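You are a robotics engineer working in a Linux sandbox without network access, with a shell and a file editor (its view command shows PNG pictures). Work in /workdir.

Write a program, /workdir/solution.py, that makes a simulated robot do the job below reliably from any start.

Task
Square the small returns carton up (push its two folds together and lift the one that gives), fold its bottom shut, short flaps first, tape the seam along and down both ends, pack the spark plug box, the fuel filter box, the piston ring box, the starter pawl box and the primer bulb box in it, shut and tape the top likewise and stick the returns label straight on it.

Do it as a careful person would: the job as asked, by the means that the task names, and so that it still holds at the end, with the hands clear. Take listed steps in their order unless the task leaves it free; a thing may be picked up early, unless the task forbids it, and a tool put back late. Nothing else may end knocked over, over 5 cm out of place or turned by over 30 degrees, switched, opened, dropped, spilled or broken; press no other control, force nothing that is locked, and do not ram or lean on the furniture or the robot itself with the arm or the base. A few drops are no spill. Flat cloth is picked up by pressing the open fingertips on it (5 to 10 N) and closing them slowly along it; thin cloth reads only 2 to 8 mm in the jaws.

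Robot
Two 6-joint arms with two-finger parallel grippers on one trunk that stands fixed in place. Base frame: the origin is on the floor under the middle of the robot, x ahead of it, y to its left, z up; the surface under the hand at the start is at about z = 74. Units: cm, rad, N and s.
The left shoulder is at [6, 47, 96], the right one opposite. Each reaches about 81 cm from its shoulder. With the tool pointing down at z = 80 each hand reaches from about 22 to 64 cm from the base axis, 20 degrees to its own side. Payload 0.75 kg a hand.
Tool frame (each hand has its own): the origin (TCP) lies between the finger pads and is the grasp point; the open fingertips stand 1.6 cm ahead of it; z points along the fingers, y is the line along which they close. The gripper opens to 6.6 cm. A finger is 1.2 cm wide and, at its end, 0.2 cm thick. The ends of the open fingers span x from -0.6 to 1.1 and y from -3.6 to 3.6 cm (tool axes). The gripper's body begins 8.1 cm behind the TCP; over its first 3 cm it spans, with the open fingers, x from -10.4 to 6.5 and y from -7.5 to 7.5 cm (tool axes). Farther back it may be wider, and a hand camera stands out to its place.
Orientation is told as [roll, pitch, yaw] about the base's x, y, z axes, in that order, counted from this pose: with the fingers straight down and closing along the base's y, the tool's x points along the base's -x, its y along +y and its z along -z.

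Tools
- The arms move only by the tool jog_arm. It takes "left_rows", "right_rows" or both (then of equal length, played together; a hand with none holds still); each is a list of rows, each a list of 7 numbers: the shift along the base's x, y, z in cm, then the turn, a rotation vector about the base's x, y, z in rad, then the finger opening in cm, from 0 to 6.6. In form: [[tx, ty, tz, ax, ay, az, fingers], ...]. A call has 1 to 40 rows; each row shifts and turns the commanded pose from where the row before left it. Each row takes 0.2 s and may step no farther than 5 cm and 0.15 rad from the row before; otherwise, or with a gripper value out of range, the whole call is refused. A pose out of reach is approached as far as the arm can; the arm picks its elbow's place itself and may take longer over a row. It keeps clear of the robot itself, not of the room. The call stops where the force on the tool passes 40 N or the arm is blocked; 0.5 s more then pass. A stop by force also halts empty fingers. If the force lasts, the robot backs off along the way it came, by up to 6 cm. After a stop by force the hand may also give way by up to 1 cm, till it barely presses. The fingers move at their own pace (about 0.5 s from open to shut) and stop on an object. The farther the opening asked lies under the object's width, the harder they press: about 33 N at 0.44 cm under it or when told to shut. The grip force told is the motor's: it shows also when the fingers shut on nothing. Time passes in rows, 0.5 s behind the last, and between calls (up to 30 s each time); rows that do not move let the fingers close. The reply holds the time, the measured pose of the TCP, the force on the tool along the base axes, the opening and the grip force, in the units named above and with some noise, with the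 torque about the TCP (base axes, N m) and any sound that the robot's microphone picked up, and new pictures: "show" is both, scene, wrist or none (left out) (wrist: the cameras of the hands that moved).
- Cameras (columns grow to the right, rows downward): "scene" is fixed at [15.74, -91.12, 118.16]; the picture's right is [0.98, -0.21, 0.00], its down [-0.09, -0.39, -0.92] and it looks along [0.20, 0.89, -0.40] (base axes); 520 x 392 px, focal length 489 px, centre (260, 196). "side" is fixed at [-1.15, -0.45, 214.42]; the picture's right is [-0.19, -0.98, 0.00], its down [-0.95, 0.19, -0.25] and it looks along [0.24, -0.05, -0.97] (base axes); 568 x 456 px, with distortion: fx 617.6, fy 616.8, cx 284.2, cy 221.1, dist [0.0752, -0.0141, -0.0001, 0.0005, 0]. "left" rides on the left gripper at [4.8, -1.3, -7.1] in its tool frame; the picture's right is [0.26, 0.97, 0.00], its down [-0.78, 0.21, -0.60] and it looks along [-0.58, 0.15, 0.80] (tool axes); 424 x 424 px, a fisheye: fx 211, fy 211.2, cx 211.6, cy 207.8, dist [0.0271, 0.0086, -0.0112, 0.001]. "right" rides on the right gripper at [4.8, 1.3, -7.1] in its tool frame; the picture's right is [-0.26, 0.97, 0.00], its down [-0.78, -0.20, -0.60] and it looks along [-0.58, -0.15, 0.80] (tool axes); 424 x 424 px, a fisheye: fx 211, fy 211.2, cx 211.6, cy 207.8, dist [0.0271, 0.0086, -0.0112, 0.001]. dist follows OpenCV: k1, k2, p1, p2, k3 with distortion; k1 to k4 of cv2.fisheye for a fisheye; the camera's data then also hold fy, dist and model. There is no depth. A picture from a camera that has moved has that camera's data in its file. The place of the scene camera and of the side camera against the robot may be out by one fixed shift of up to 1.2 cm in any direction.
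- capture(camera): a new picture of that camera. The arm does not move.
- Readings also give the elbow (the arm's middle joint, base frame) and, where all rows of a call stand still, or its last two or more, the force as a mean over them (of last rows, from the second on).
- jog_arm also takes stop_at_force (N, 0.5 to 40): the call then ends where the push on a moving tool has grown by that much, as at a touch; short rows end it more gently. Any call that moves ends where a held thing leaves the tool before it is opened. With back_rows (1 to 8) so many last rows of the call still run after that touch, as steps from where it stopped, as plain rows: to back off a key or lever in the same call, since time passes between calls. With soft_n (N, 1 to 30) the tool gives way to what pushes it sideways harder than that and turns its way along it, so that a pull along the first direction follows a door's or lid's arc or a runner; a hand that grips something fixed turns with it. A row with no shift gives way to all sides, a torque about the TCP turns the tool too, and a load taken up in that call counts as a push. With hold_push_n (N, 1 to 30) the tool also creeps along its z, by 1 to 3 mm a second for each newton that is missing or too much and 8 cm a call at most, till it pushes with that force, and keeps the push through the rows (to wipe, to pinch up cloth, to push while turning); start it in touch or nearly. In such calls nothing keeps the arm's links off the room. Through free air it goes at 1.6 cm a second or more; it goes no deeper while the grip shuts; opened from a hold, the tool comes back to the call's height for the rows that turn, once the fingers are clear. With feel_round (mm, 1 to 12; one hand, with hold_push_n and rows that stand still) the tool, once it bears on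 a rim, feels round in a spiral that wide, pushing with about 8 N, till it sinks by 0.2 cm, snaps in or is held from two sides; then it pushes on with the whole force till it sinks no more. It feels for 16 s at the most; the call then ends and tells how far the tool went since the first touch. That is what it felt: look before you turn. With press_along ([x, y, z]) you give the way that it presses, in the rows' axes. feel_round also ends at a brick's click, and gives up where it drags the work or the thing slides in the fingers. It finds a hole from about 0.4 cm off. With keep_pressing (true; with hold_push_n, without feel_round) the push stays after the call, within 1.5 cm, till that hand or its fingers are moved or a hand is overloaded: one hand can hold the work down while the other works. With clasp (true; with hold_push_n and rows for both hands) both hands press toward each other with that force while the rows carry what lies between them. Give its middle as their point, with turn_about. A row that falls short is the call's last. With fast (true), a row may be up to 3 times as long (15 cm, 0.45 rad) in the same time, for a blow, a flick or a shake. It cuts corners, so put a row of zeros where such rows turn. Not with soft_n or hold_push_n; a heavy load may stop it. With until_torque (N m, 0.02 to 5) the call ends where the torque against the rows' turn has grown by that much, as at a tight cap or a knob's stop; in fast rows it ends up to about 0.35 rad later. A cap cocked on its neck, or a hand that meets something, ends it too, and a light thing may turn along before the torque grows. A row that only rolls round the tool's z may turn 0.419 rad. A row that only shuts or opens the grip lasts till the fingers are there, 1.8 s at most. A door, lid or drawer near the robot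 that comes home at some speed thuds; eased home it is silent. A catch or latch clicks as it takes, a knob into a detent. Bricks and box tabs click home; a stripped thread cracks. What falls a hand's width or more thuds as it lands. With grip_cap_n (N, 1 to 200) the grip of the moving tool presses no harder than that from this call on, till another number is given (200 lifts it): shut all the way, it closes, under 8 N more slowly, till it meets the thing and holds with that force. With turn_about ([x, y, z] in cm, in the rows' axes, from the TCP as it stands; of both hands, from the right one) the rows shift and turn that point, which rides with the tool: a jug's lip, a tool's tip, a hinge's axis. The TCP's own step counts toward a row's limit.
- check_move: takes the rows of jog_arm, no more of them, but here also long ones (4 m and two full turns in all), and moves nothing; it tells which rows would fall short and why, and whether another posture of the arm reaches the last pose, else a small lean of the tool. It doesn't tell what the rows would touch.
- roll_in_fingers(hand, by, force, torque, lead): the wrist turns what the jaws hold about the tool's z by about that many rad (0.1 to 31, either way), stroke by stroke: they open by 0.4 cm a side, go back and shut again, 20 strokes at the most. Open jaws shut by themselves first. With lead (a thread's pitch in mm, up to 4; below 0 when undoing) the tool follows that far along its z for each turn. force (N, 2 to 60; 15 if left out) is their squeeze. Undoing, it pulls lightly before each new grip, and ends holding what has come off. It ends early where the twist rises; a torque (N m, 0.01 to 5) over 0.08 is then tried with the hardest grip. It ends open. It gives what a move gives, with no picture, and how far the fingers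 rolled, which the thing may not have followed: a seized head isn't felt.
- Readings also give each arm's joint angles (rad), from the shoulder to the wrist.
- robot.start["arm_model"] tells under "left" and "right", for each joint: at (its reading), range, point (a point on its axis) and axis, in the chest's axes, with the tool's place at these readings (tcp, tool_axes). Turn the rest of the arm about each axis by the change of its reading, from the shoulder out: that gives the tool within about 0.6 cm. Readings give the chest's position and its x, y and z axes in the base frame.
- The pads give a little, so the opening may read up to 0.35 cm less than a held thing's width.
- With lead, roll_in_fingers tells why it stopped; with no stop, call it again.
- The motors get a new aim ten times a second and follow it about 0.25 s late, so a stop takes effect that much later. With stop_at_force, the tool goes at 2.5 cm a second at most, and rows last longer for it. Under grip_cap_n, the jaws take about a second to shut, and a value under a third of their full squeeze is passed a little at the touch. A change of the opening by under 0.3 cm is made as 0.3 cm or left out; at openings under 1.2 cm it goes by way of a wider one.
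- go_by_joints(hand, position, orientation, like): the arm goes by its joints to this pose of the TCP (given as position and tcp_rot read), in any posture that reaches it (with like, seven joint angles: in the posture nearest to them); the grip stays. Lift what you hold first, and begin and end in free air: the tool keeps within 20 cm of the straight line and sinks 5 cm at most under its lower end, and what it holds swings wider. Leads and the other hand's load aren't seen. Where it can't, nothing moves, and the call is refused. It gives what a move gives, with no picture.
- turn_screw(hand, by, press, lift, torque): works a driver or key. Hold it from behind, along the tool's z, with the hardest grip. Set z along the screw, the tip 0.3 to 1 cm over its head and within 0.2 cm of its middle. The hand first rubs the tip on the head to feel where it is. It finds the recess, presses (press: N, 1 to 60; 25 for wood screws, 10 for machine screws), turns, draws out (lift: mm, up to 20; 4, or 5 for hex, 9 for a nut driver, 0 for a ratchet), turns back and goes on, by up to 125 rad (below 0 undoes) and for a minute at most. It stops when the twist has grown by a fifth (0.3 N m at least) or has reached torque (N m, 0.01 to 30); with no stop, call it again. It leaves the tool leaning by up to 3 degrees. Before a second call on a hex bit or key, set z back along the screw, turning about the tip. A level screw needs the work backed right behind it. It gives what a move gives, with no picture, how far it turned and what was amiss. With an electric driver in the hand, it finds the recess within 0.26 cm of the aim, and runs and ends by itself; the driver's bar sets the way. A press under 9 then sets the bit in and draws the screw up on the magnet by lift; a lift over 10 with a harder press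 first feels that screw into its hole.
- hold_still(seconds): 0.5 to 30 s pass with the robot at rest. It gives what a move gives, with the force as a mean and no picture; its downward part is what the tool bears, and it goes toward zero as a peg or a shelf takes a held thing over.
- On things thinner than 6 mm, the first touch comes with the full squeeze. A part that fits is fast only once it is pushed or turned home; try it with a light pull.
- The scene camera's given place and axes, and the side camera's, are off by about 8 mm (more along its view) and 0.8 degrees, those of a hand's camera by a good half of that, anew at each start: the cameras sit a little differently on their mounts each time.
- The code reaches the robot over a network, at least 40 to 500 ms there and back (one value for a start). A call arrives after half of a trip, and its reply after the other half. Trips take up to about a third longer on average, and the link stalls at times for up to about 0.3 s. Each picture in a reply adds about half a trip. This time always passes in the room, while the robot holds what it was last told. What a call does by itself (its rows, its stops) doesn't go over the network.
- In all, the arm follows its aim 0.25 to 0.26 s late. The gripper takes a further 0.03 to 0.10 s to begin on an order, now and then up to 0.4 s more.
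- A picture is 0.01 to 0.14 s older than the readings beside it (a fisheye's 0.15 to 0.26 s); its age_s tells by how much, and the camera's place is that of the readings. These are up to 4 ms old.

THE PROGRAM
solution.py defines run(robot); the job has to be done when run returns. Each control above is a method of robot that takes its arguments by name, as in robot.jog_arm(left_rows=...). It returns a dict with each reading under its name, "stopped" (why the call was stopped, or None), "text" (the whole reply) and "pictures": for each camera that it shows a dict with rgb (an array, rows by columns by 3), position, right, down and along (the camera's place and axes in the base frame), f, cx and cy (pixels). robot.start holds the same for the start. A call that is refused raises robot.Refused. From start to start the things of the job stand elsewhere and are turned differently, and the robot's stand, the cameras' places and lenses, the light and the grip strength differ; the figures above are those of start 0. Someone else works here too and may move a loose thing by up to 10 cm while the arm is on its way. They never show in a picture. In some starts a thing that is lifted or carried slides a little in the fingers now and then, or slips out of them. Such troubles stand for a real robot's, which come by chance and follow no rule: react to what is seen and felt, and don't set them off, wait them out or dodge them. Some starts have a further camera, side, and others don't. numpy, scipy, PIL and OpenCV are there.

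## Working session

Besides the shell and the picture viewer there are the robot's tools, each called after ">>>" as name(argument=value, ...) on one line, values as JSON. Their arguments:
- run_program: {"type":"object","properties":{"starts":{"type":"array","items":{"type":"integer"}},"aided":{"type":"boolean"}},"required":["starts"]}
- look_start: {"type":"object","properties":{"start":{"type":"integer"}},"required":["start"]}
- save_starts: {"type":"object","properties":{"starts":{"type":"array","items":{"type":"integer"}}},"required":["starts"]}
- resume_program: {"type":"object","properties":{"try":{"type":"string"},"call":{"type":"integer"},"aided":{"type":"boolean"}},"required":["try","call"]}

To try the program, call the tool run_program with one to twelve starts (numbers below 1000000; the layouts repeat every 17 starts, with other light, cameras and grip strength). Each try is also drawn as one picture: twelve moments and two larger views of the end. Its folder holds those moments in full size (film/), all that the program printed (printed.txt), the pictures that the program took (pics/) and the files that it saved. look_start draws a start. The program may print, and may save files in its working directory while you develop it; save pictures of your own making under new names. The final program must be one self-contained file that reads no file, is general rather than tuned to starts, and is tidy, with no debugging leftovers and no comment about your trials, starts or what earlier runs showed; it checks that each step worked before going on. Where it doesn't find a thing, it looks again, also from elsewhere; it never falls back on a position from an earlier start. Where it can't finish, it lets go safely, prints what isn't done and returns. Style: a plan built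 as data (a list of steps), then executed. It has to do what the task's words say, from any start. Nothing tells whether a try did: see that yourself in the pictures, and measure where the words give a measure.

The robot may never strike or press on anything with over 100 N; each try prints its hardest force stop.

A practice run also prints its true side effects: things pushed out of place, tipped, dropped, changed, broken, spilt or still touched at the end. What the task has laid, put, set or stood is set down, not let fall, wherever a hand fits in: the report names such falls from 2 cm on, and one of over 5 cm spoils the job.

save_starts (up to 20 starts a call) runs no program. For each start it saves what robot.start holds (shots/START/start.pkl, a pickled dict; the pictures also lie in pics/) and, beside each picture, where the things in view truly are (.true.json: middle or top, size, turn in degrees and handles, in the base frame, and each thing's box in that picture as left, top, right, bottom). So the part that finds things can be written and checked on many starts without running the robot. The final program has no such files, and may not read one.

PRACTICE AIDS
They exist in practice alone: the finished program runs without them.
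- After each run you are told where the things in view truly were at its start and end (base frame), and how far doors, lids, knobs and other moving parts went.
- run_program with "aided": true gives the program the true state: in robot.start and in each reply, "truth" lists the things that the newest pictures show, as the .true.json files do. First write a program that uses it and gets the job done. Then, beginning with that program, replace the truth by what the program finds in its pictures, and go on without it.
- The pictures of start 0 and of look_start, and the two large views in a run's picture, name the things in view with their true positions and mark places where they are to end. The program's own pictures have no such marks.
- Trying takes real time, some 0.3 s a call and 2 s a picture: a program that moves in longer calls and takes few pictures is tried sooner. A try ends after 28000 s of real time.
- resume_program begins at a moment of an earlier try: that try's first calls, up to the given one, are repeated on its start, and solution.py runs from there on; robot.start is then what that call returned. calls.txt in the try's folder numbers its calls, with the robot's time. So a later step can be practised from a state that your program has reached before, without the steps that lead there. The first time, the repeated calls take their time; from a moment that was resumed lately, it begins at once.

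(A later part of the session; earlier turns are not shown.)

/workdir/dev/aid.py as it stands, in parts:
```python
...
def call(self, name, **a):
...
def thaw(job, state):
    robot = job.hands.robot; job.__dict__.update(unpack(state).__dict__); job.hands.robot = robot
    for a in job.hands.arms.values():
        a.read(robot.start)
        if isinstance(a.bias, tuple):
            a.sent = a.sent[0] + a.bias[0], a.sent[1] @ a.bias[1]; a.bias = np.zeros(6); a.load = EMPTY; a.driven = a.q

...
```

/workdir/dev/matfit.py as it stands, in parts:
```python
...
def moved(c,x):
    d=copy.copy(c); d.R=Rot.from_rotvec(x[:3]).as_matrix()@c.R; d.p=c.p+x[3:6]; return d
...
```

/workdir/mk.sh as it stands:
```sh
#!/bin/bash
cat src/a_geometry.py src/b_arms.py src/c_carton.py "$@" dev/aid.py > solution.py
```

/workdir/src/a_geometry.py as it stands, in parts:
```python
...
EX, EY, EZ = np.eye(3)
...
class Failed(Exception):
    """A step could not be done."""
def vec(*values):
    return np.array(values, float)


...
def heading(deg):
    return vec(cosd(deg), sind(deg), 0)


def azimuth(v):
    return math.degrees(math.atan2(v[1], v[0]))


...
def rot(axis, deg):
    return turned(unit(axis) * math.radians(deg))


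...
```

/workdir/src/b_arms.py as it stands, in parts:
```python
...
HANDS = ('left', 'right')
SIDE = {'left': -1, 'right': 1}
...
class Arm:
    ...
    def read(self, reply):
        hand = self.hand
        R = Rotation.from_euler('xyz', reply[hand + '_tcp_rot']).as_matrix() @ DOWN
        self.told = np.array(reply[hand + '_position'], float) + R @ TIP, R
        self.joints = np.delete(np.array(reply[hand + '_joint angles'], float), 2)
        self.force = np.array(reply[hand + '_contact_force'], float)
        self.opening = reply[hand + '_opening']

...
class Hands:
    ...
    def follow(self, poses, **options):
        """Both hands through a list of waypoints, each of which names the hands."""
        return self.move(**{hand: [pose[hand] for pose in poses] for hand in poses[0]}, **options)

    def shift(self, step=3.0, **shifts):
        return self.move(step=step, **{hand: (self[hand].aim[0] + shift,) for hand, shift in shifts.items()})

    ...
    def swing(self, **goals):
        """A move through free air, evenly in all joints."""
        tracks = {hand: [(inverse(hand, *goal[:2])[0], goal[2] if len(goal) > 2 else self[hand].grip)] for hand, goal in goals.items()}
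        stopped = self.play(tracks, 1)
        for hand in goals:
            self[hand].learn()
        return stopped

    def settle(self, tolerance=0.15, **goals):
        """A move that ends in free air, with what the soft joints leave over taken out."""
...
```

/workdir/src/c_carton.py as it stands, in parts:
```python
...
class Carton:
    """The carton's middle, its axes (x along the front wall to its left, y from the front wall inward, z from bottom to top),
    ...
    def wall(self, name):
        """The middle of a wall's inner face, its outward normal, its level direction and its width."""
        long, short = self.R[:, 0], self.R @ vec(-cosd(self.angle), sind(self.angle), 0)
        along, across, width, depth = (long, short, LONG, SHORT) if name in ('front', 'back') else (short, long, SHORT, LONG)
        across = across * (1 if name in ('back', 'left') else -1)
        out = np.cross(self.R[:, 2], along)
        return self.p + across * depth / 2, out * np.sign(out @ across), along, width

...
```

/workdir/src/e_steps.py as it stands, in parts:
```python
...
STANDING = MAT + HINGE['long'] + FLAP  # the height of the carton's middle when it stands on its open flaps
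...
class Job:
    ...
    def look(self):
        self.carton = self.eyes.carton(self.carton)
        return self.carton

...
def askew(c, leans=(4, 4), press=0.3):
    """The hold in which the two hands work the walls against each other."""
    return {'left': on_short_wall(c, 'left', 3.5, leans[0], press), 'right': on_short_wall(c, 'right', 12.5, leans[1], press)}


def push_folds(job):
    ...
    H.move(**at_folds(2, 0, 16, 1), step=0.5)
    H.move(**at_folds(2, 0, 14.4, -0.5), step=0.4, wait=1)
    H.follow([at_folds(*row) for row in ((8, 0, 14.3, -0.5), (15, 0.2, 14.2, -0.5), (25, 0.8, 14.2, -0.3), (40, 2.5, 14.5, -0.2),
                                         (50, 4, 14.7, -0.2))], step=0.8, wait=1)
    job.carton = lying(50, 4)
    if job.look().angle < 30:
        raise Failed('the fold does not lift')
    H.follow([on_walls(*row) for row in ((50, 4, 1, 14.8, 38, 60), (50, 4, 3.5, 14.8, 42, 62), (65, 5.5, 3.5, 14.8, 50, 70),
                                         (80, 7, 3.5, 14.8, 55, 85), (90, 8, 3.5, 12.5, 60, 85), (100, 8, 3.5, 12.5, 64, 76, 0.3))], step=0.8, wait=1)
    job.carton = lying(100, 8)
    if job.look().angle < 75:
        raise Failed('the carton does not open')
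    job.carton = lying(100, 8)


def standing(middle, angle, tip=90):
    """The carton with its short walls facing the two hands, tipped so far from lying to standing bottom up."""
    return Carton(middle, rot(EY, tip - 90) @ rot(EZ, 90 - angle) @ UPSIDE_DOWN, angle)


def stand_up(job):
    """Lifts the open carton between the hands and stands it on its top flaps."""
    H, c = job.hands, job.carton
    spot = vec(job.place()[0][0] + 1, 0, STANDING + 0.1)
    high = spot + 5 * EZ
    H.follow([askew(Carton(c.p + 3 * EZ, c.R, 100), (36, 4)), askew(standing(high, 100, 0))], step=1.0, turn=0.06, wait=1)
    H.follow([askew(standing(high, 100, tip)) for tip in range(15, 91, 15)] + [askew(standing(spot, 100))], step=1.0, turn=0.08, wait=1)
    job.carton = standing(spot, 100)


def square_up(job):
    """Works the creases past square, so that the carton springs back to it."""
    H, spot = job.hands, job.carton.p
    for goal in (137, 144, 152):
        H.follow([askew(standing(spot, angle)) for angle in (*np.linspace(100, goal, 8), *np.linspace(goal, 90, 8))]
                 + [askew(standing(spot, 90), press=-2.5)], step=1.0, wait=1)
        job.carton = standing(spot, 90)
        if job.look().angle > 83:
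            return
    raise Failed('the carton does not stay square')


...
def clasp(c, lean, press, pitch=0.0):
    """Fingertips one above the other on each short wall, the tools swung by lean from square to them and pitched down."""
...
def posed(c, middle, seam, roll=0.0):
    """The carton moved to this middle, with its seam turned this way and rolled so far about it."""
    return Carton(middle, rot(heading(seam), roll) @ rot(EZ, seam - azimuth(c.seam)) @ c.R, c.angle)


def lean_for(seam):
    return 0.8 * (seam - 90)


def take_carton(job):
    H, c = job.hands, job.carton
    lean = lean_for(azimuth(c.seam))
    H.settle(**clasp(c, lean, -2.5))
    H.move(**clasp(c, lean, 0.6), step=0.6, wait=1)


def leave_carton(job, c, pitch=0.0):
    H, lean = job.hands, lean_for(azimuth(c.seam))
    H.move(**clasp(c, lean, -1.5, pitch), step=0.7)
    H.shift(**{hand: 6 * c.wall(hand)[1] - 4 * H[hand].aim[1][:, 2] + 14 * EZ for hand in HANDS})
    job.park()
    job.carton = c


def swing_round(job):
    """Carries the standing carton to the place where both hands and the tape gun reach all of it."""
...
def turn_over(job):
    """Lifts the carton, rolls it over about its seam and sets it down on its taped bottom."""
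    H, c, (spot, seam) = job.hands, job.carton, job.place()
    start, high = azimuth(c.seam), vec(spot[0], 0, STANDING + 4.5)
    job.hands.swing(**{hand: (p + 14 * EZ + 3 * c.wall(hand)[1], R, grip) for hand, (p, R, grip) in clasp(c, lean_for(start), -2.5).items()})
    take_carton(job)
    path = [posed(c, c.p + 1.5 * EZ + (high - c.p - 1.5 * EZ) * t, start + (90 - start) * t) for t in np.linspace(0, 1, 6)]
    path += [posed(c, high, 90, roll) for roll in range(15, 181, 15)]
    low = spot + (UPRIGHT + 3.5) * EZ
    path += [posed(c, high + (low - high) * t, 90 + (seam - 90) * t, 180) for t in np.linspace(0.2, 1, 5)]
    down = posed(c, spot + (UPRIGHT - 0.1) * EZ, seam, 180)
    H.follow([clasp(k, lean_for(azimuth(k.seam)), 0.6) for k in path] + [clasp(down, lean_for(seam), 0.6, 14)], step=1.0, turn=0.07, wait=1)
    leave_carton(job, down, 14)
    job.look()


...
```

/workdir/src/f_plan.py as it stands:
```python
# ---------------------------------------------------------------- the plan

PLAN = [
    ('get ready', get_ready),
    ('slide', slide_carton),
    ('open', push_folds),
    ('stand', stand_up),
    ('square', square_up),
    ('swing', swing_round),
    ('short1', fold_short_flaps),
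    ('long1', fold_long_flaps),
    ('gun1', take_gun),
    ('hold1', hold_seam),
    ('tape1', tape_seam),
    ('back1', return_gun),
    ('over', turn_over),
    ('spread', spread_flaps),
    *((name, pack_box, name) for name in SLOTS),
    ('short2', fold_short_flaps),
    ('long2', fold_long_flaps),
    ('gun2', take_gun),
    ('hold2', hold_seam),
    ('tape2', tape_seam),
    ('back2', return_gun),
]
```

View /workdir/runs/030_start0/film.png

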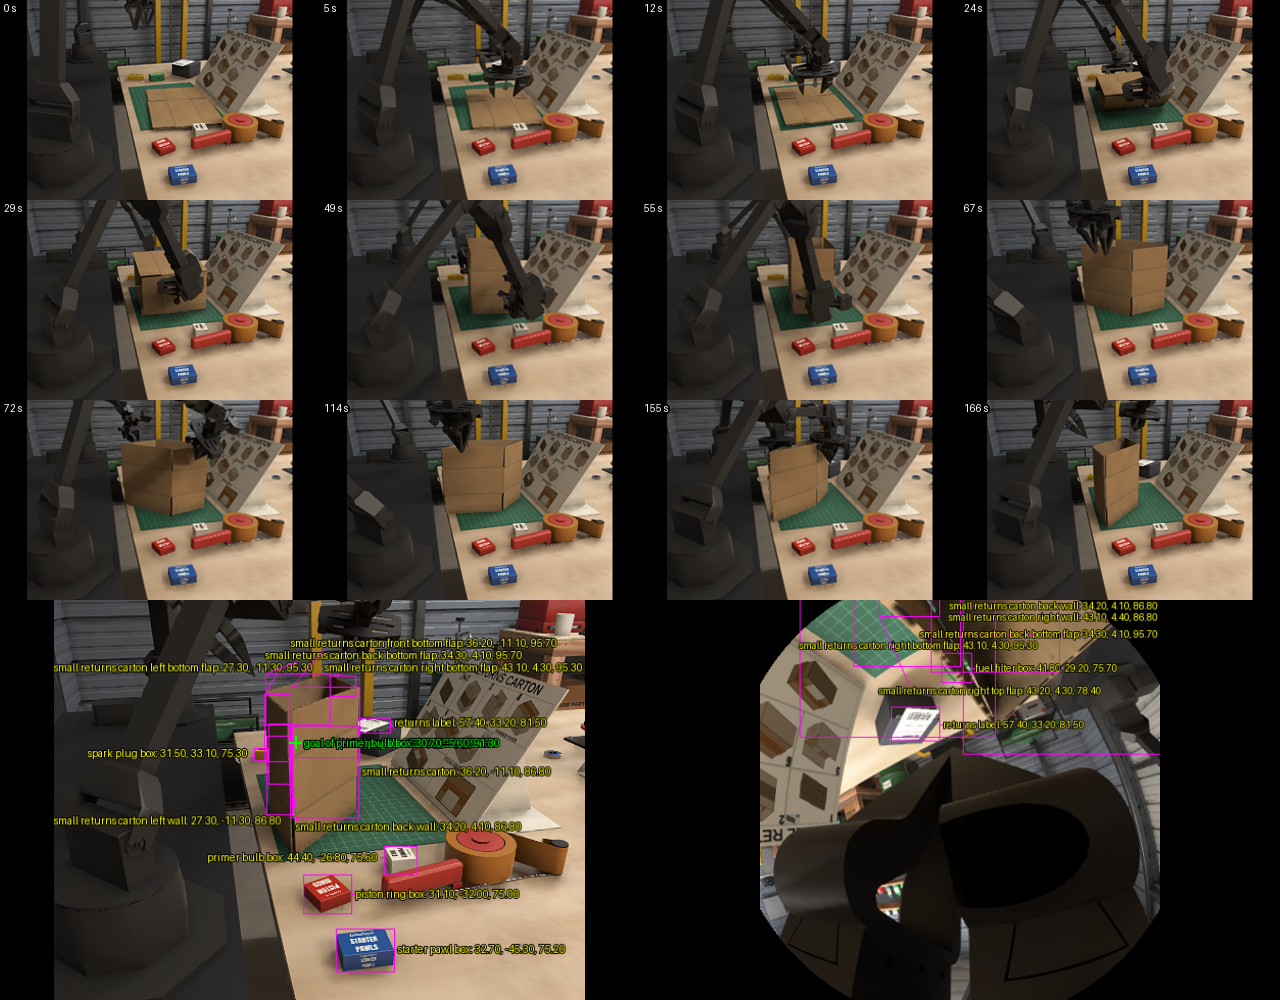

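```bash
cd /workdir && sed -n 45,110p dev/m1.py; grep -n "" runs/019_start0/printed.txt | sed -n 1,5p | cut -c1-200; cat runs/015_start0/printed.txt | cut -c1-200 | tail -32
```

```text
    def both(angle, shift, r1, r2, t1, t2, press=0.2):
        k = lying(angle, shift)
        return dict(left=touch(k, 'left', r1, angle - t1, press), right=touch(k, 'right', r2, 180 - angle - t2, press))
    H.move(**poses(2, 0, 16, 1, 5)); H.settle(**poses(2, 0, 16, 1, 1.2)); H.move(**poses(2, 0, 16, 1), step=0.5)
    H.move(**poses(2, 0, 14.4, -0.5), step=0.4, wait=1)
    follow(H, [poses(8, 0, 14.3, -.5), poses(15, 0.2, 14.2, -.5), poses(25, 0.8, 14.2, -.3), poses(40, 2.5, 14.5, -.2), poses(50, 4, 14.7, -.2)], step=0.8, wait=1)
    true_carton(job, 'scene')
    for group in ([(50, 4, 1, 14.8, 38, 60), (50, 4, 3.5, 14.8, 42, 62)], [(65, 5.5, 3.5, 14.8, 50, 70), (80, 7, 3.5, 14.8, 55, 85)], [(90, 8, 3.5, 12.5, 60, 85)], [(100, 8, 3.5, 12.5, 64, 76, 0.3)]):
        follow(H, [both(*g) for g in group], step=0.8, wait=1)
        if true_carton(job, 'scene').angle < group[-1][0] - 25 and not MOCK: raise Failed('no')
    job.plan = lying(100, 8)

def stand(job):
    H = job.hands; k = job.plan
    def both(p, R, angle, l1, l2, press=0.3):
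        c = Carton(p, R, angle)
        return dict(left=touch(c, 'left', 3.5, l1, press), right=touch(c, 'right', 12.5, l2, press))
    level = lambda a: rot(EX, a - 90) @ np.column_stack([EY, EZ, EX])
    top = vec(40, 0, 92)
    follow(H, [both(k.p + 3 * EZ, k.R, 100, 36, 4), both(top, level(100), 100, 4, 4)], step=1.0, turn=0.06, wait=1)
    true_carton(job, 'scene')
    for a0 in (0, 45):
        follow(H, [both(top, rot(EY, a) @ level(100), 100, 4, 4) for a in (a0 + 15, a0 + 30, a0 + 45)], step=1.0, turn=0.08, wait=1)
        true_carton(job, 'scene')

def overfold(job):
    H = job.hands
    def both(z, angle, press=0.3):
        c = Carton(vec(40, 0, z), rot(EY, 90) @ rot(EX, angle - 90) @ np.column_stack([EY, EZ, EX]), angle)
        return dict(left=touch(c, 'left', 3.5, 4, press), right=touch(c, 'right', 12.5, 4, press))
    follow(H, [both(86.9, 100)], step=1.0, wait=1)
    true_carton(job, 'scene')
    for goal in (120, 135, 150):
        follow(H, [both(86.9, a) for a in np.linspace(100, goal, 8)], step=1.0, wait=1)
        true_carton(job, 'scene')
        follow(H, [both(86.9, a) for a in np.linspace(goal, 90, 8)] + [both(86.9, 90, -2.5)], step=1.0, wait=1)
        true_carton(job, 'scene')


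def gaps(job, c, poses, tag=''):
    P = c.panels(); out = []
    for h, p in poses.items():
        d = {n: clearance(p, p[2] if len(p) > 2 else OPEN, [s], 1.2) for n, s in P.items()}
        n = min(d, key=d.get); out.append('%s %s %.1f m%.2f' % (h[0], n, d[n], inverse(h, *p[:2])[1]))
    if MOCK: print('   gaps', tag, out)

def short_flaps(job, end=-1):
    H, c = job.hands, job.carton
    def poses(a, r, off=0.0):
        out = {}
        for h in HANDS:
            hinge, way, normal = c.flap(h, end, a); o = c.wall(h)[1]; along = c.wall(h)[2]
            out[h] = (hinge + way * r + normal * (0.35 + off) + along * 1.5, tool(leaning(-o, np.interp(a, (0, 60), (35, 22))), x=-along), 0)
        k = copy.deepcopy(c); k.flaps['left', end] = k.flaps['right', end] = a; gaps(job, k, out, a)
        return out
    H.move(**{h: (H[h].aim[0] + 6 * EZ,) for h in HANDS})
    H.settle(**poses(0, 4.5, 2))
    for goal in (90, 110, 130):
        follow(H, [poses(a, 4.2) for a in np.arange(max(0, c.flaps['left', end] - 10), goal + 1, 10)] + [poses(goal, 4.2)], step=1.0, wait=1)
        true_carton(job, 'scene', 'side')
        follow(H, [poses(a, 4.2) for a in np.arange(goal, 29, -20)], step=1.5, wait=1)
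        true_carton(job, 'scene', 'side')
    H.move(**{h: (H[h].aim[0] + 7 * c.wall(h)[1] + 2 * EZ,) for h in HANDS})

def yaw(job):
    H, c = job.hands, job.carton
1:resumed after short 00090.60_45_19_98_42_-16_99.pkl 00090.60_45_19_98_42_-16_99
2:#72 l[44.  11.6 95.8] e[-0.2  0.1 -0.1] r0 F[1 0 2] o0.00 r[42.8 -9.  95.6] e[-0.1 -0.  -0.2] r1 F[-4 -3 -1] o0.00  
3:#73 l[43.9  9.5 89.5] e[-0.1 -0.6  0.7] r1 F[-4  2  4] o0.00 r[43.1 -7.1 89.5] e[0.  0.5 0.7] r1 F[-3 -2  4] o0.00  
4:   CARTON#76 [42.1  1.4 86.8] x az 86.3 el 0.0 z [   0    0 -100] angle 87.6 rb135 lb136 fit 0.07 
5:#77 l[44.  10.1 94. ] e[-0.  -0.1 -0.3] r1 F[ 4 -4  0] o0.00 r[43.1 -7.6 94.3] e[ 0. -0.  0.] r0 F[5 4 0] o0.00  
   CARTON#17 [41.6 -1.6 80.2] x az 89.4 el 0.1 z [100  -1   0] angle 44.5  fit 0.06 
#18 l[41.7 13.5 76.2] e[ 0.2  1.1 -0.8] r2 F[ 0 11 -3] o6.59 r[ 41.7 -18.3  85.8] e[ 0.2 -0.5  0.5] r1 F[-2 -9 10] o6.60  
   CARTON#19 [41.6 -2.2 81.3] x az 90.0 el 5.3 z [100   0   0] angle 54.9  fit 0.06 
#20 l[41.7 11.5 77.6] e[0.2 0.5 0.1] r1 F[1 4 0] o6.60 r[ 41.6 -13.9  88.9] e[ 0.2 -0.2  0.4] r1 F[-2 -2  5] o6.60  
   CARTON#21 [41.6 -0.9 83.6] x az 90.1 el 9.3 z [100   0   0] angle 86.2  fit 0.08 
#22 l[41.4 10.8 77.5] e[-0.1  0.3 -0. ] r1 F[-2  4  2] o6.60 r[ 41.5 -12.3  86.5] e[ 0.  -0.2  0. ] r0 F[-3 -4  3] o6.60  
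   CARTON#23 [41.4 -0.6 83.8] x az 90.2 el 9.3 z [100   0   0] angle 93.9  fit 0.06 
#24 l[41.4 11.2 77.5] e[-0.1  0.2  0. ] r1 F[0 2 0] o6.60 r[ 41.4 -10.1  86.3] e[-0.1 -0.2  0. ] r0 F[-2 -2 -2] o6.60  
   CARTON#25 [41.3  1.  83.9] x az 90.1 el 8.7 z [100   0   0] angle 102.1  fit 0.11 
== open: call 26 t32
#27 l[39.9 11.1 89.3] e[-0.1  0.1 -0. ] r0 F[ 4  0 -5] o6.60 r[ 40.1 -11.1  94.6] e[ 0.1 -0.1  0.2] r0 F[ 3  1 -2] o6.60  
   CARTON#28 [39.9  0.2 93.9] x az 89.7 el 18.1 z [100   0  -2] angle 102.4  fit 0.07 
#29 l[37.8 11.1 90.1] e[-0.3  0.1  0. ] r1 F[ 2  1 -5] o6.60 r[ 41.7 -11.1  93.8] e[-0.1 -0.1  0.1] r0 F[-4 -2  0] o6.60  
   CARTON#30 [41.   0.2 92.8] x az 76.3 el 13.4 z [ 71   0 -71] angle 102.7  fit 0.08 
#31 l[37.4 11.  92.1] e[0.1 0.1 0.1] r0 F[ 3  0 -5] o6.60 r[ 42.5 -11.2  92.1] e[ 0.  -0.3  0.1] r0 F[-3 -3  2] o6.60  
   CARTON#32 [41.3  0.1 91.1] x az 70.1 el -1.0 z [  -4    0 -100] angle 102.7  fit 0.09 
== stand: call 33 t43
#34 l[37.3 11.1 87.2] e[-0.1  0.2  0.3] r0 F[-4  3  3] o6.59 r[ 42.6 -11.3  87.2] e[ 0.1 -0.4  0.3] r1 F[-3 -2  4] o6.58  
   CARTON#35 [41.5  0.1 86.8] x az 72.7 el -0.0 z [   0    0 -100] angle 100.5  fit 0.07 
#36 l[40.8  9.8 87.1] e[-0.1  0.2  0.2] r1 F[-3  4  3] o6.59 r[39.  -9.8 87. ] e[ 0.1 -0.2  0.1] r0 F[ 2 -1 -4] o6.60  
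   CARTON#37 [41.5 -0.  86.8] x az 52.4 el 0.0 z [   0    0 -100] angle 117.2  fit 0.05 
#38 l[35.3 13.9 87. ] e[-0.1  0.   0.1] r1 F[ 2 -2 -3] o6.60 r[ 44.3 -13.9  87.1] e[-0.1 -0.   0.2] r1 F[ 4  2 -3] o6.60  
   CARTON#39 [41.7  0.2 86.8] x az 85.6 el 0.0 z [   0    0 -100] angle 78.0  fit 0.08 
#40 l[43.2  8.1 87.1] e[0.  0.2 0.2] r0 F[-2  5  2] o6.60 r[36.8 -8.1 87.1] e[ 0.2 -0.2  0.2] r0 F[ 3 -1 -2] o6.58  
   CARTON#41 [42.3  0.1 86.9] x az 43.9 el 0.1 z [   0    0 -100] angle 132.3  fit 0.11 
#42 l[35.3 13.9 87. ] e[-0.1 -0.   0.1] r0 F[ 3 -3 -5] o6.60 r[ 44.4 -14.1  87.1] e[-0.  -0.2  0.2] r0 F[ 4  1 -4] o6.60  
   CARTON#43 [42.   0.  86.8] x az 87.9 el -0.0 z [   0    0 -100] angle 89.3  fit 0.05 
#44 l[46.9  7.3 87.1] e[2.  1.7 0.2] r3 F[ 4 11  2] o6.60 r[34.2 -5.8 87. ] e[-0.7 -0.2  0.1] r1 F[-5 -8 -1] o6.57  
   CARTON#45 [42.7  0.3 86.9] x az 30.0 el 0.1 z [   0    0 -100] angle 135.0  fit 0.06 
#46 l[35.2 13.8 87. ] e[-0.2 -0.1  0.1] r0 F[ 3 -1 -3] o6.60 r[ 44.5 -13.9  87.1] e[ 0.1 -0.   0.2] r0 F[ 5  2 -4] o6.60  
   CARTON#47 [42.   0.3 86.8] x az 85.8 el -0.0 z [   0    0 -100] angle 94.9  fit 0.06 
== overfold: call 48 t68
```

```bash
cd /workdir && python - <<'EOF'
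s=open('src/e_steps.py').read()
old=s[s.index("    for goal in (137, 144, 152):"):s.index("    raise Failed('the carton does not stay square')")]
new='''    for goal in (139, 146, 152):
        H.follow([askew(standing(spot, angle)) for angle in np.linspace(100, goal, 8)], step=1.0, wait=1)
        H.call('hold_still', seconds=30)
        H.follow([askew(standing(spot, angle)) for angle in np.linspace(goal, 90, 8)] + [askew(standing(spot, 90), press=-2.5)], step=1.0, wait=1)
        job.carton = standing(spot, 90)
        if job.look().angle > 83:
            H.shift(**{hand: -4 * SIDE[hand] * EY + 16 * EZ for hand in HANDS})
            return
'''
s=s.replace(old,new)
s=s.replace("""    start, high = azimuth(c.seam), vec(spot[0], 0, STANDING + 4.5)
    job.hands.swing(**{hand: (p + 14 * EZ + 3 * c.wall(hand)[1], R, grip) for hand, (p, R, grip) in clasp(c, lean_for(start), -2.5).items()})
""","""    start, high = azimuth(c.seam), vec(spot[0], 0, STANDING + 4.5)
""")
s=s.replace("""    H.settle(**clasp(c, lean, -2.5))
""","""    H.swing(**{hand: (p + 14 * EZ + 3 * c.wall(hand)[1], R, grip) for hand, (p, R, grip) in clasp(c, lean, -2.5).items()})
    H.settle(**clasp(c, lean, -2.5))
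""")
s=s.replace("""    job.carton = c


def swing_round""","""    job.carton = c


def swing_round""")
s=s.replace("""    return Carton(middle, rot(heading(seam), roll) @ rot(EZ, seam - azimuth(c.seam)) @ c.R, c.angle)""","""    moved = copy.deepcopy(c)
    moved.p, moved.R = middle, rot(heading(seam), roll) @ rot(EZ, seam - azimuth(c.seam)) @ c.R
    return moved""")
open('src/e_steps.py','w').write(s)
p=open('src/f_plan.py').read()
p=p.replace("""    ('swing', swing_round),
    ('short1', fold_short_flaps),
""","""    ('short1', fold_short_flaps),
    ('swing', swing_round),
""")
open('src/f_plan.py','w').write(p)
EOF
./mk.sh dev/truth_eyes.py src/e_steps.py src/f_plan.py; for m in 36.5 48.5; do echo MATX $m; MATX=$m python mock.py - 2>&1| grep -vE '^#' | cut -c1-200 | head -13; done
```

```text
MATX 36.5
== get ready {}
== slide {}
== open {}
== stand {}
== square {}
== short1 {}
== swing {}
== long1 {}
== gun1 {}
== hold1 {}
== tape1 {}
== back1 {}
== over {}
MATX 48.5
== get ready {}
== slide {}
== open {}
== stand {}
== square {}
== short1 {}
== swing {}
== long1 {}
== gun1 {}
== hold1 {}
== tape1 {}
== back1 {}
== over {}
```

>>> resume_program(try="030_start0", call=27, aided=true)

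```text
start 0: the program crashed; ended at 80 s after 3 calls; force stops 0; side effects: none; picture: runs/031_start0/film.png
truly, at the start (base frame, cm): spark plug box middle [31.5, 33.1, 75.3], turned 164.0 degrees; small returns carton inside top [40.7, 3.6, 82.0], turned -96.0 degrees; fuel filter box middle [41.8, 29.2, 75.7], turned -172.0 degrees; piston ring box middle [31.1, -32.0, 75.0], turned -162.0 degrees; starter pawl box middle [32.7, -45.3, 75.2], turned -3.0 degrees; primer bulb box middle [44.4, -26.8, 75.6], turned -94.0 degrees; returns label middle [57.4, 33.2, 81.5], turned -53.0 degrees; small returns carton left bottom flap middle [37.0, 7.5, 75.0], turned to 0.0 degrees (shut 90.0, open 0.0); small returns carton back bottom flap middle [34.8, -10.9, 75.3], turned to 0.0 degrees (shut 90.0, open 0.0); small returns carton left wall middle [45.4, 6.7, 75.0], turned to 2.0 degrees (shut 90.0, open 0.0); small returns carton right bottom flap middle [34.8, -14.4, 74.6], turned to -0.0 degrees (shut 90.0, open 0.0); small returns carton front bottom flap middle [36.2, 4.0, 74.4], turned to 0.0 degrees (shut 90.0, open 0.0); small returns carton back wall middle [43.6, -11.8, 75.3], turned to 178.0 degrees (shut 90.0, open 0.0); small returns carton right wall middle [43.3, -15.3, 74.6], turned to 2.0 degrees (shut 90.0, open 0.0); small returns carton left top flap middle [53.9, 5.8, 75.0], turned to 0.0 degrees (shut 90.0, open 0.0); label feeder middle [59.5, 34.8, 77.7], turned -53.0 degrees
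truly, at the end (base frame, cm): spark plug box middle [31.5, 33.1, 75.3], turned 164.0 degrees; small returns carton inside top [43.8, 1.8, 91.3], turned -136.0 degrees; fuel filter box middle [41.8, 29.2, 75.7], turned -172.0 degrees; piston ring box middle [31.1, -32.0, 75.0], turned -162.0 degrees; starter pawl box middle [32.7, -45.3, 75.2], turned -3.0 degrees; primer bulb box middle [44.4, -26.8, 75.6], turned -94.0 degrees; returns label middle [57.4, 33.2, 81.5], turned -53.0 degrees; small returns carton right wall middle [36.1, -5.7, 86.8], turned to 92.7 degrees (shut 90.0, open 0.0); small returns carton front bottom flap middle [38.5, 7.3, 95.7], turned to 0.2 degrees (shut 90.0, open 0.0); small returns carton front top flap middle [38.5, 7.3, 78.0], turned to -0.2 degrees (shut 90.0, open 0.0); small returns carton back wall middle [49.7, -3.2, 86.8], turned to 87.3 degrees (shut 90.0, open 0.0); small returns carton right bottom flap middle [36.1, -5.7, 95.3], turned to 0.1 degrees (shut 90.0, open 0.0); small returns carton right top flap middle [36.1, -5.7, 78.4], turned to -0.0 degrees (shut 90.0, open 0.0); small returns carton back bottom flap middle [49.7, -3.2, 95.7], turned to 0.0 degrees (shut 90.0, open 0.0); small returns carton back top flap middle [49.7, -3.2, 78.0], turned to 0.2 degrees (shut 90.0, open 0.0); small returns carton left wall middle [52.2, 9.8, 86.8], turned to 92.7 degrees (shut 90.0, open 0.0)
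truly, parts that move: small returns carton left bottom flap turns from 90 (shut) to 0 (open) degrees: 0 at the start, 0 to 0 on the way, 0 at the end; small returns carton back bottom flap turns from 90 (shut) to 0 (open) degrees: 0 at the start, 0 to 0 on the way, 0 at the end; small returns carton left wall turns from 90 (shut) to 0 (open) degrees: 2 at the start, 2 to 131.2 on the way, 92.7 at the end; small returns carton right bottom flap turns from 90 (shut) to 0 (open) degrees: -0 at the start, -0 to 0.1 on the way, 0.1 at the end; small returns carton front bottom flap turns from 90 (shut) to 0 (open) degrees: 0 at the start, 0 to 0.2 on the way, 0.2 at the end; small returns carton back wall turns from 90 (shut) to 0 (open) degrees: 178 at the start, 48.8 to 178 on the way, 87.3 at the end; small returns carton right wall turns from 90 (shut) to 0 (open) degrees: 2 at the start, 2 to 131.2 on the way, 92.7 at the end; small returns carton left top flap turns from 90 (shut) to 0 (open) degrees: 0 at the start, 0 to 0 on the way, 0 at the end
resumed after stand 00041.10_35_12_87_44_-14_89.pkl 00041.10_35_12_87_44_-14_89
#28 l[43.   7.6 87.3] e[0.3 0.3 0.4] r1 F[-3  4  2] o6.60 r[35.3 -7.4 87.1] e[ 0.2 -0.1  0.2] r1 F[ 3  0 -4] o6.60  
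#30 l[34.7 13.9 87.1] e[0.2 0.  0.2] r1 F[ 2 -2 -4] o6.60 r[ 43.5 -13.9  87.2] e[ 0.1 -0.   0.3] r1 F[ 3  1 -4] o6.60  
Traceback (most recent call last):
  File "solution.py", line 1065, in run
    try: step(job, *args)
         ~~~~^^^^^^^^^^^^
  File "solution.py", line 615, in square_up
    if job.look().angle > 83:
       ~~~~~~~~^^
  File "solution.py", line 506, in look
    self.carton = self.eyes.carton(self.carton)
                  ~~~~~~~~~~~~~~~~^^^^^^^^^^^^^
  File "solution.py", line 465, in carton
    return true_carton(j, 'scene', 'side')
  File "solution.py", line 1025, in true_carton
    peek(job, *cams); T = Log.truth; c = job.carton
    ~~~~^^^^^^^^^^^^
  File "solution.py", line 1023, in peek
    for c in cams or ('scene',): job.hands.call('capture', camera=c)
                                 ~~~~~~~~~~~~~~^^^^^^^^^^^^^^^^^^^^^
  File "solution.py", line 1002, in call
    r = _call(self, name, **a); Log.calls += 1; Log.last = r if 'left_tcp_rot' in r else {**Log.last, **r}
  File "solution.py", line 275, in call
    reply = getattr(self.robot, name)(**arguments)
                    ^^^^^^^^^^
AttributeError: 'Hands' object has no attribute 'robot'
```

```bash
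cd /workdir && python - <<'EOF'
a=open('dev/aid.py').read()
a=a.replace("job.hands.robot = robot\n","job.hands.robot = robot; job.eyes.hands = job.hands\n")
open('dev/aid.py','w').write(a)
EOF
cat mont.py; ls runs/031_start0/film; cat runs/031_start0/calls.txt | tail -4 | cut -c1-150
```

```text
import sys,cv2,numpy as np,glob,os
# usage: mont.py run scale cols item...   item = name[:x0,y0,x1,y1]; name like 006_scene or glob; -> view/a.png
run,sc,cols=sys.argv[1],float(sys.argv[2]),int(sys.argv[3])
d=glob.glob(f'/workdir/runs/{int(run):03d}_*')[0]
ims=[]
for it in sys.argv[4:]:
    crop=None;sl=None
    if ':' in it: it,c=it.split(':'); crop=list(map(int,c.split(',')))
    if '@' in it: it,sl=it.split('@')
    fs=sorted(glob.glob(it+'.png' if it.startswith('/') else f'{d}/{it}.png' if '/' in it else f'{d}/pics/{it}.png'))
    if sl: fs=eval('fs['+sl.replace('~',':')+']'); fs=[fs] if isinstance(fs,str) else fs
    if not fs: print('missing',it)
    for f in fs:
        im=cv2.imread(f)
        if crop: im=im[crop[1]:crop[3],crop[0]:crop[2]]
        im=cv2.resize(im,None,fx=sc,fy=sc,interpolation=cv2.INTER_CUBIC if sc>1 else cv2.INTER_AREA)
        cv2.putText(im,f.split('/')[-1][:-4],(3,14),0,0.5,(0,255,255),1)
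        ims.append(im)
H=max(i.shape[0] for i in ims);W=max(i.shape[1] for i in ims)
rows=(len(ims)+cols-1)//cols
M=np.zeros((H*rows,W*min(cols,len(ims)),3),np.uint8)
for k,i in enumerate(ims): M[k//cols*H:k//cols*H+i.shape[0],k%cols*W:k%cols*W+i.shape[1]]=i
cv2.imwrite('/workdir/view/a.png',M); print(M.shape)
00_0s.png
01_5s.png
02_5s.png
03_11s.png
04_16s.png
05_24s.png
06_24s.png
07_29s.png
08_40s.png
09_75s.png
10_75s.png
11_80s.png
27 41.1 s hold_still
28 44.9 s jog_arm
29 75.4 s hold_still
30 79.8 s jog_arm
```

View /workdir/runs/031_start0/film.png

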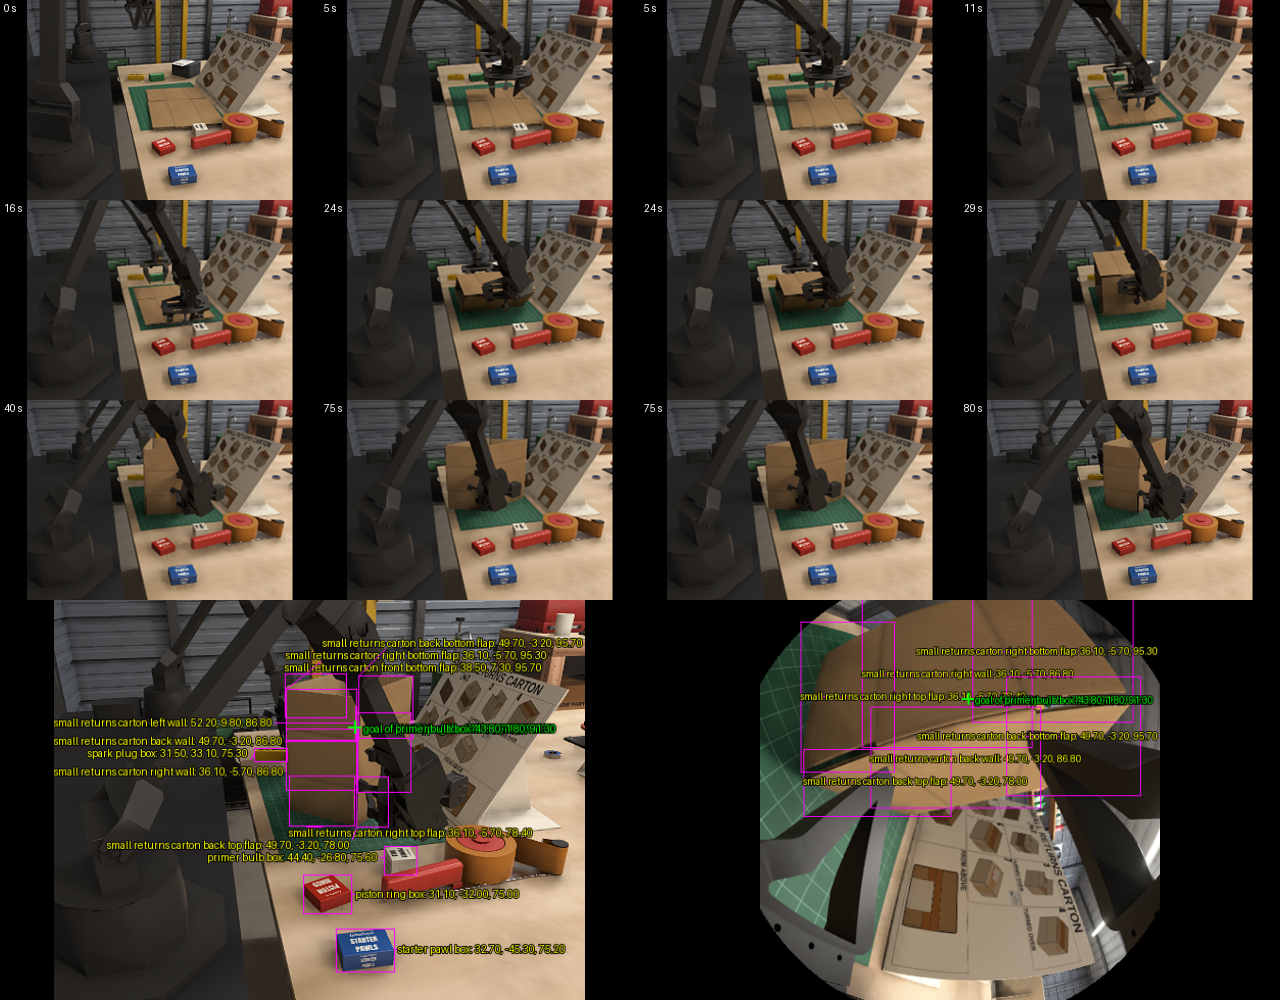

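```bash
cd /workdir && python - <<'EOF'
s=open('src/e_steps.py').read()
s=s.replace("""    for goal in (139, 146, 152):
        H.follow([askew(standing(spot, angle)) for angle in np.linspace(100, goal, 8)], step=1.0, wait=1)
        H.call('hold_still', seconds=30)
""","""    for goal in (143, 148, 152):
        H.follow([askew(standing(spot, angle)) for angle in np.linspace(100, goal, 8)], step=1.0, wait=1)
        job.look()
        H.call('hold_still', seconds=10)
        job.look()
""")
s=s.replace("'right', 12.5, leans[1]","'right', 14.2, leans[1]").replace("(90, 8, 3.5, 12.5, 60, 85), (100, 8, 3.5, 12.5, 64, 76, 0.3)","(90, 8, 3.5, 14.2, 60, 85), (100, 8, 3.5, 14.2, 64, 76, 0.3)")
s=s.replace("    job.carton = standing(spot, 100)\n","    job.carton = standing(spot, 100)\n    job.look()\n    job.carton = standing(spot, 100)\n")
open('src/e_steps.py','w').write(s)
EOF
./mk.sh dev/truth_eyes.py src/e_steps.py src/f_plan.py; MATX=42.1 python mock.py - 2>&1| grep -vE '^#' | cut -c1-200 | head -7
```

```text
== get ready {}
== slide {}
== open {}
== stand {}
== square {}
== short1 {}
== swing {}
```

>>> resume_program(try="030_start0", call=11, aided=true)

```text
start 0: the program ran to its end; ended at 290 s after 87 calls; force stops 0; side effects: none; picture: runs/032_start0/film.png
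truly, at the start (base frame, cm): spark plug box middle [31.5, 33.1, 75.3], turned 164.0 degrees; small returns carton inside top [40.7, 3.6, 82.0], turned -96.0 degrees; fuel filter box middle [41.8, 29.2, 75.7], turned -172.0 degrees; piston ring box middle [31.1, -32.0, 75.0], turned -162.0 degrees; starter pawl box middle [32.7, -45.3, 75.2], turned -3.0 degrees; primer bulb box middle [44.4, -26.8, 75.6], turned -94.0 degrees; returns label middle [57.4, 33.2, 81.5], turned -53.0 degrees; small returns carton left bottom flap middle [37.0, 7.5, 75.0], turned to 0.0 degrees (shut 90.0, open 0.0); small returns carton back bottom flap middle [34.8, -10.9, 75.3], turned to 0.0 degrees (shut 90.0, open 0.0); small returns carton left wall middle [45.4, 6.7, 75.0], turned to 2.0 degrees (shut 90.0, open 0.0); small returns carton right bottom flap middle [34.8, -14.4, 74.6], turned to -0.0 degrees (shut 90.0, open 0.0); small returns carton front bottom flap middle [36.2, 4.0, 74.4], turned to 0.0 degrees (shut 90.0, open 0.0); small returns carton back wall middle [43.6, -11.8, 75.3], turned to 178.0 degrees (shut 90.0, open 0.0); small returns carton right wall middle [43.3, -15.3, 74.6], turned to 2.0 degrees (shut 90.0, open 0.0); small returns carton left top flap middle [53.9, 5.8, 75.0], turned to 0.0 degrees (shut 90.0, open 0.0); label feeder middle [59.5, 34.8, 77.7], turned -53.0 degrees
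truly, at the end (base frame, cm): small returns carton middle [37.4, -8.9, 85.6], turned 57.0 degrees; spark plug box middle [31.5, 33.1, 75.3], turned 164.0 degrees; small returns carton inside top [37.8, -0.1, 85.2], turned 57.0 degrees; fuel filter box middle [41.8, 29.2, 75.7], turned -172.0 degrees; piston ring box middle [31.1, -32.0, 75.0], turned -162.0 degrees; starter pawl box middle [32.7, -45.3, 75.2], turned -3.0 degrees; primer bulb box middle [44.4, -26.8, 75.6], turned -94.0 degrees; returns label middle [57.4, 33.2, 81.5], turned -53.0 degrees; small returns carton back bottom flap middle [38.3, 8.7, 85.5], turned to 1.4 degrees (shut 90.0, open 0.0); small returns carton front top flap middle [44.8, -13.8, 85.6], turned to 0.6 degrees (shut 90.0, open 0.0); small returns carton front bottom flap middle [30.0, -3.9, 85.6], turned to 2.7 degrees (shut 90.0, open 0.0); small returns carton right wall middle [41.9, -2.1, 96.7], turned to 87.4 degrees (shut 90.0, open 0.0); small returns carton right bottom flap middle [37.8, 0.5, 92.9], turned to 87.6 degrees (shut 90.0, open 0.0); small returns carton right top flap middle [48.8, -6.6, 95.4], turned to 20.2 degrees (shut 90.0, open 0.0); small returns carton back wall middle [45.8, 3.9, 85.5], turned to 92.6 degrees (shut 90.0, open 0.0); red tape gun middle [53.4, -31.1, 76.9], turned 10.0 degrees
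truly, parts that move: small returns carton left bottom flap turns from 90 (shut) to 0 (open) degrees: 0 at the start, 0 to 148.6 on the way, 87.8 at the end; small returns carton back bottom flap turns from 90 (shut) to 0 (open) degrees: 0 at the start, 0 to 14.5 on the way, 1.4 at the end; small returns carton left wall turns from 90 (shut) to 0 (open) degrees: 2 at the start, 2 to 135 on the way, 88.6 at the end; small returns carton right bottom flap turns from 90 (shut) to 0 (open) degrees: -0 at the start, -0 to 152.4 on the way, 87.6 at the end; small returns carton front bottom flap turns from 90 (shut) to 0 (open) degrees: 0 at the start, 0 to 9.5 on the way, 2.7 at the end; small returns carton back wall turns from 90 (shut) to 0 (open) degrees: 178 at the start, 45 to 178 on the way, 92.6 at the end; small returns carton right wall turns from 90 (shut) to 0 (open) degrees: 2 at the start, 2 to 135 on the way, 87.4 at the end; small returns carton left top flap turns from 90 (shut) to 0 (open) degrees: 0 at the start, 0 to 3.1 on the way, 0.8 at the end
1
   CARTON#75 [37.  -5.6 85.5] x az -159.7 el -87.3 z [ 35 -94   0] angle 87.4 fb2 ft-1 rb87 bb1 bt1 lb88 lt1 fit 0.13 
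#76 l[ 28.4 -19.6  92.6] e[-0.6 -0.2  0.8] r2 F[-1  6  0] o0.00 r[ 51.6 -10.2  92.2] e[-0.5  0.6  0.9] r3 F[-6 -6  3] o0.00  stops so far: 1
#77 l[ 31.2 -18.5  85.7] e[-0.1  0.   0. ] r0 F[-1  8  2] o0.00 r[ 50.2 -11.8  87. ] e[ 0.4 -0.   1.6] r2 F[0 0 2] o0.00  stops so far: 1
#78 r[ 49.9 -11.9  85.7] e[ 0.2 -0.1  0.3] r1 F[5 1 9] o0.00  stops so far: 1
#79 r[ 49.8 -11.7  85.8] e[ 0.  -0.   0.4] r0 F[-2 -4  7] o0.00  stops so far: 1
#80 r[ 49.9 -11.7  85.8] e[ 0.2 -0.   0.4] r0 F[ 4 -2  7] o0.00  stops so far: 1
#81 l[ 36.4 -10.5  84.4] e[ 0.1  0.3 -0.9] r1 F[ 0  0 -3] o0.00 r[40.5 -8.9 85.7] e[-0.4  0.1 -0. ] r1 F[6 4 1] o0.00  stops so far: 1
#83 l[ 34.9 -16.9  85.3] e[ 0.1  0.1 -0.2] r0 F[-1  1  1] o0.00 r[ 45.7 -12.8  85.1] e[-0.3  0.  -0.6] r1 F[ 7  4 -1] o0.00  stops so far: 1
#84 l[ 34.9 -17.3  91. ] e[ 0.1 -0.3 -0.5] r0 F[ 1  0 -2] o0.00 r[ 45.8 -12.8  90.9] e[-0.3  0.  -0.7] r1 F[ 0  0 -3] o0.00  stops so far: 1
#85 l[ 27.5  30.1 103. ] e[ 0.5  0.1 -0. ] r2 F[ 2 -2  1] o0.00 r[ 26.7 -30.1 101.8] e[-0.3 -0.1 -1.2] r3 F[3 2 2] o0.00  stops so far: 1
   CARTON#87 [33.9  6.3 85.5] x az -142.2 el -88.4 z [ 66 -75   0] angle 88.5 fb2 ft0 rb87 rt20 bb1 bt52 lb88 lt1 fit 0.08 
#88 l[35.5 22.  92. ] e[-0.6 -0.1  0.6] r1 F[-5  2  0] o0.00 r[16.5  5.6 92. ] e[-1.5 -0.4  0.3] r5 F[ 0 -4  0] o0.00  stops so far: 1
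#89 l[34.1 20.7 85.6] e[-0.2  0.3  0.1] r1 F[1 1 2] o0.00 r[19.2  7.3 85.5] e[-0.7 -0.4 -0.1] r3 F[-1 -4  1] o0.00  stops so far: 1
#90 l[34.2 20.4 85.4] e[-0.1 -0.  -0.1] r0 F[-3  2  2] o0.00 r[19.7  7.6 85.5] e[-0.2 -0.1 -0.1] r0 F[ 0 -4  2] o0.00  stops so far: 1
#91 r[19.8  7.6 85.6] e[-0.  -0.1  0. ] r0 F[ 0 -4  0] o0.00  stops so far: 1
#92 l[33.5 11.5 85.6] e[ 0.5  0.4 -0.1] r1 F[-1  7  1] o0.00 r[28.6  7.9 85.1] e[-0.6  0.1 -0.4] r1 F[-3  4 -2] o0.00  stops so far: 1
#94 l[31.7 17.7 85.6] e[-0.1 -0.1 -0. ] r0 F[0 0 1] o0.00 r[22.5  9.9 85.4] e[-0.3  0.  -0.1] r0 F[ 1  7 -2] o0.00  stops so far: 1
#95 l[31.8 17.7 91.2] e[ 0.1 -0.1 -0.4] r0 F[ 0  0 -4] o0.00 r[22.4 10.  91.5] e[-0.4  0.2 -0.1] r0 F[ 1  0 -2] o0.00  stops so far: 1
#96 l[ 27.3  29.5 102.9] e[ 0.3 -0.5 -0.1] r2 F[ 3 -2  2] o0.00 r[ 27.3 -29.8 103.7] e[0.3 0.2 0.7] r3 F[3 2 1] o0.00  stops so far: 1
   CARTON#98 [41.6 -2.5 85.5] x az -125.4 el -87.2 z [ 84 -55   0] angle 87.4 fb2 ft0 rb87 rt20 bb1 bt52 lb88 lt1 fit 0.09 
FAILED long1 the long flaps do not fold
```

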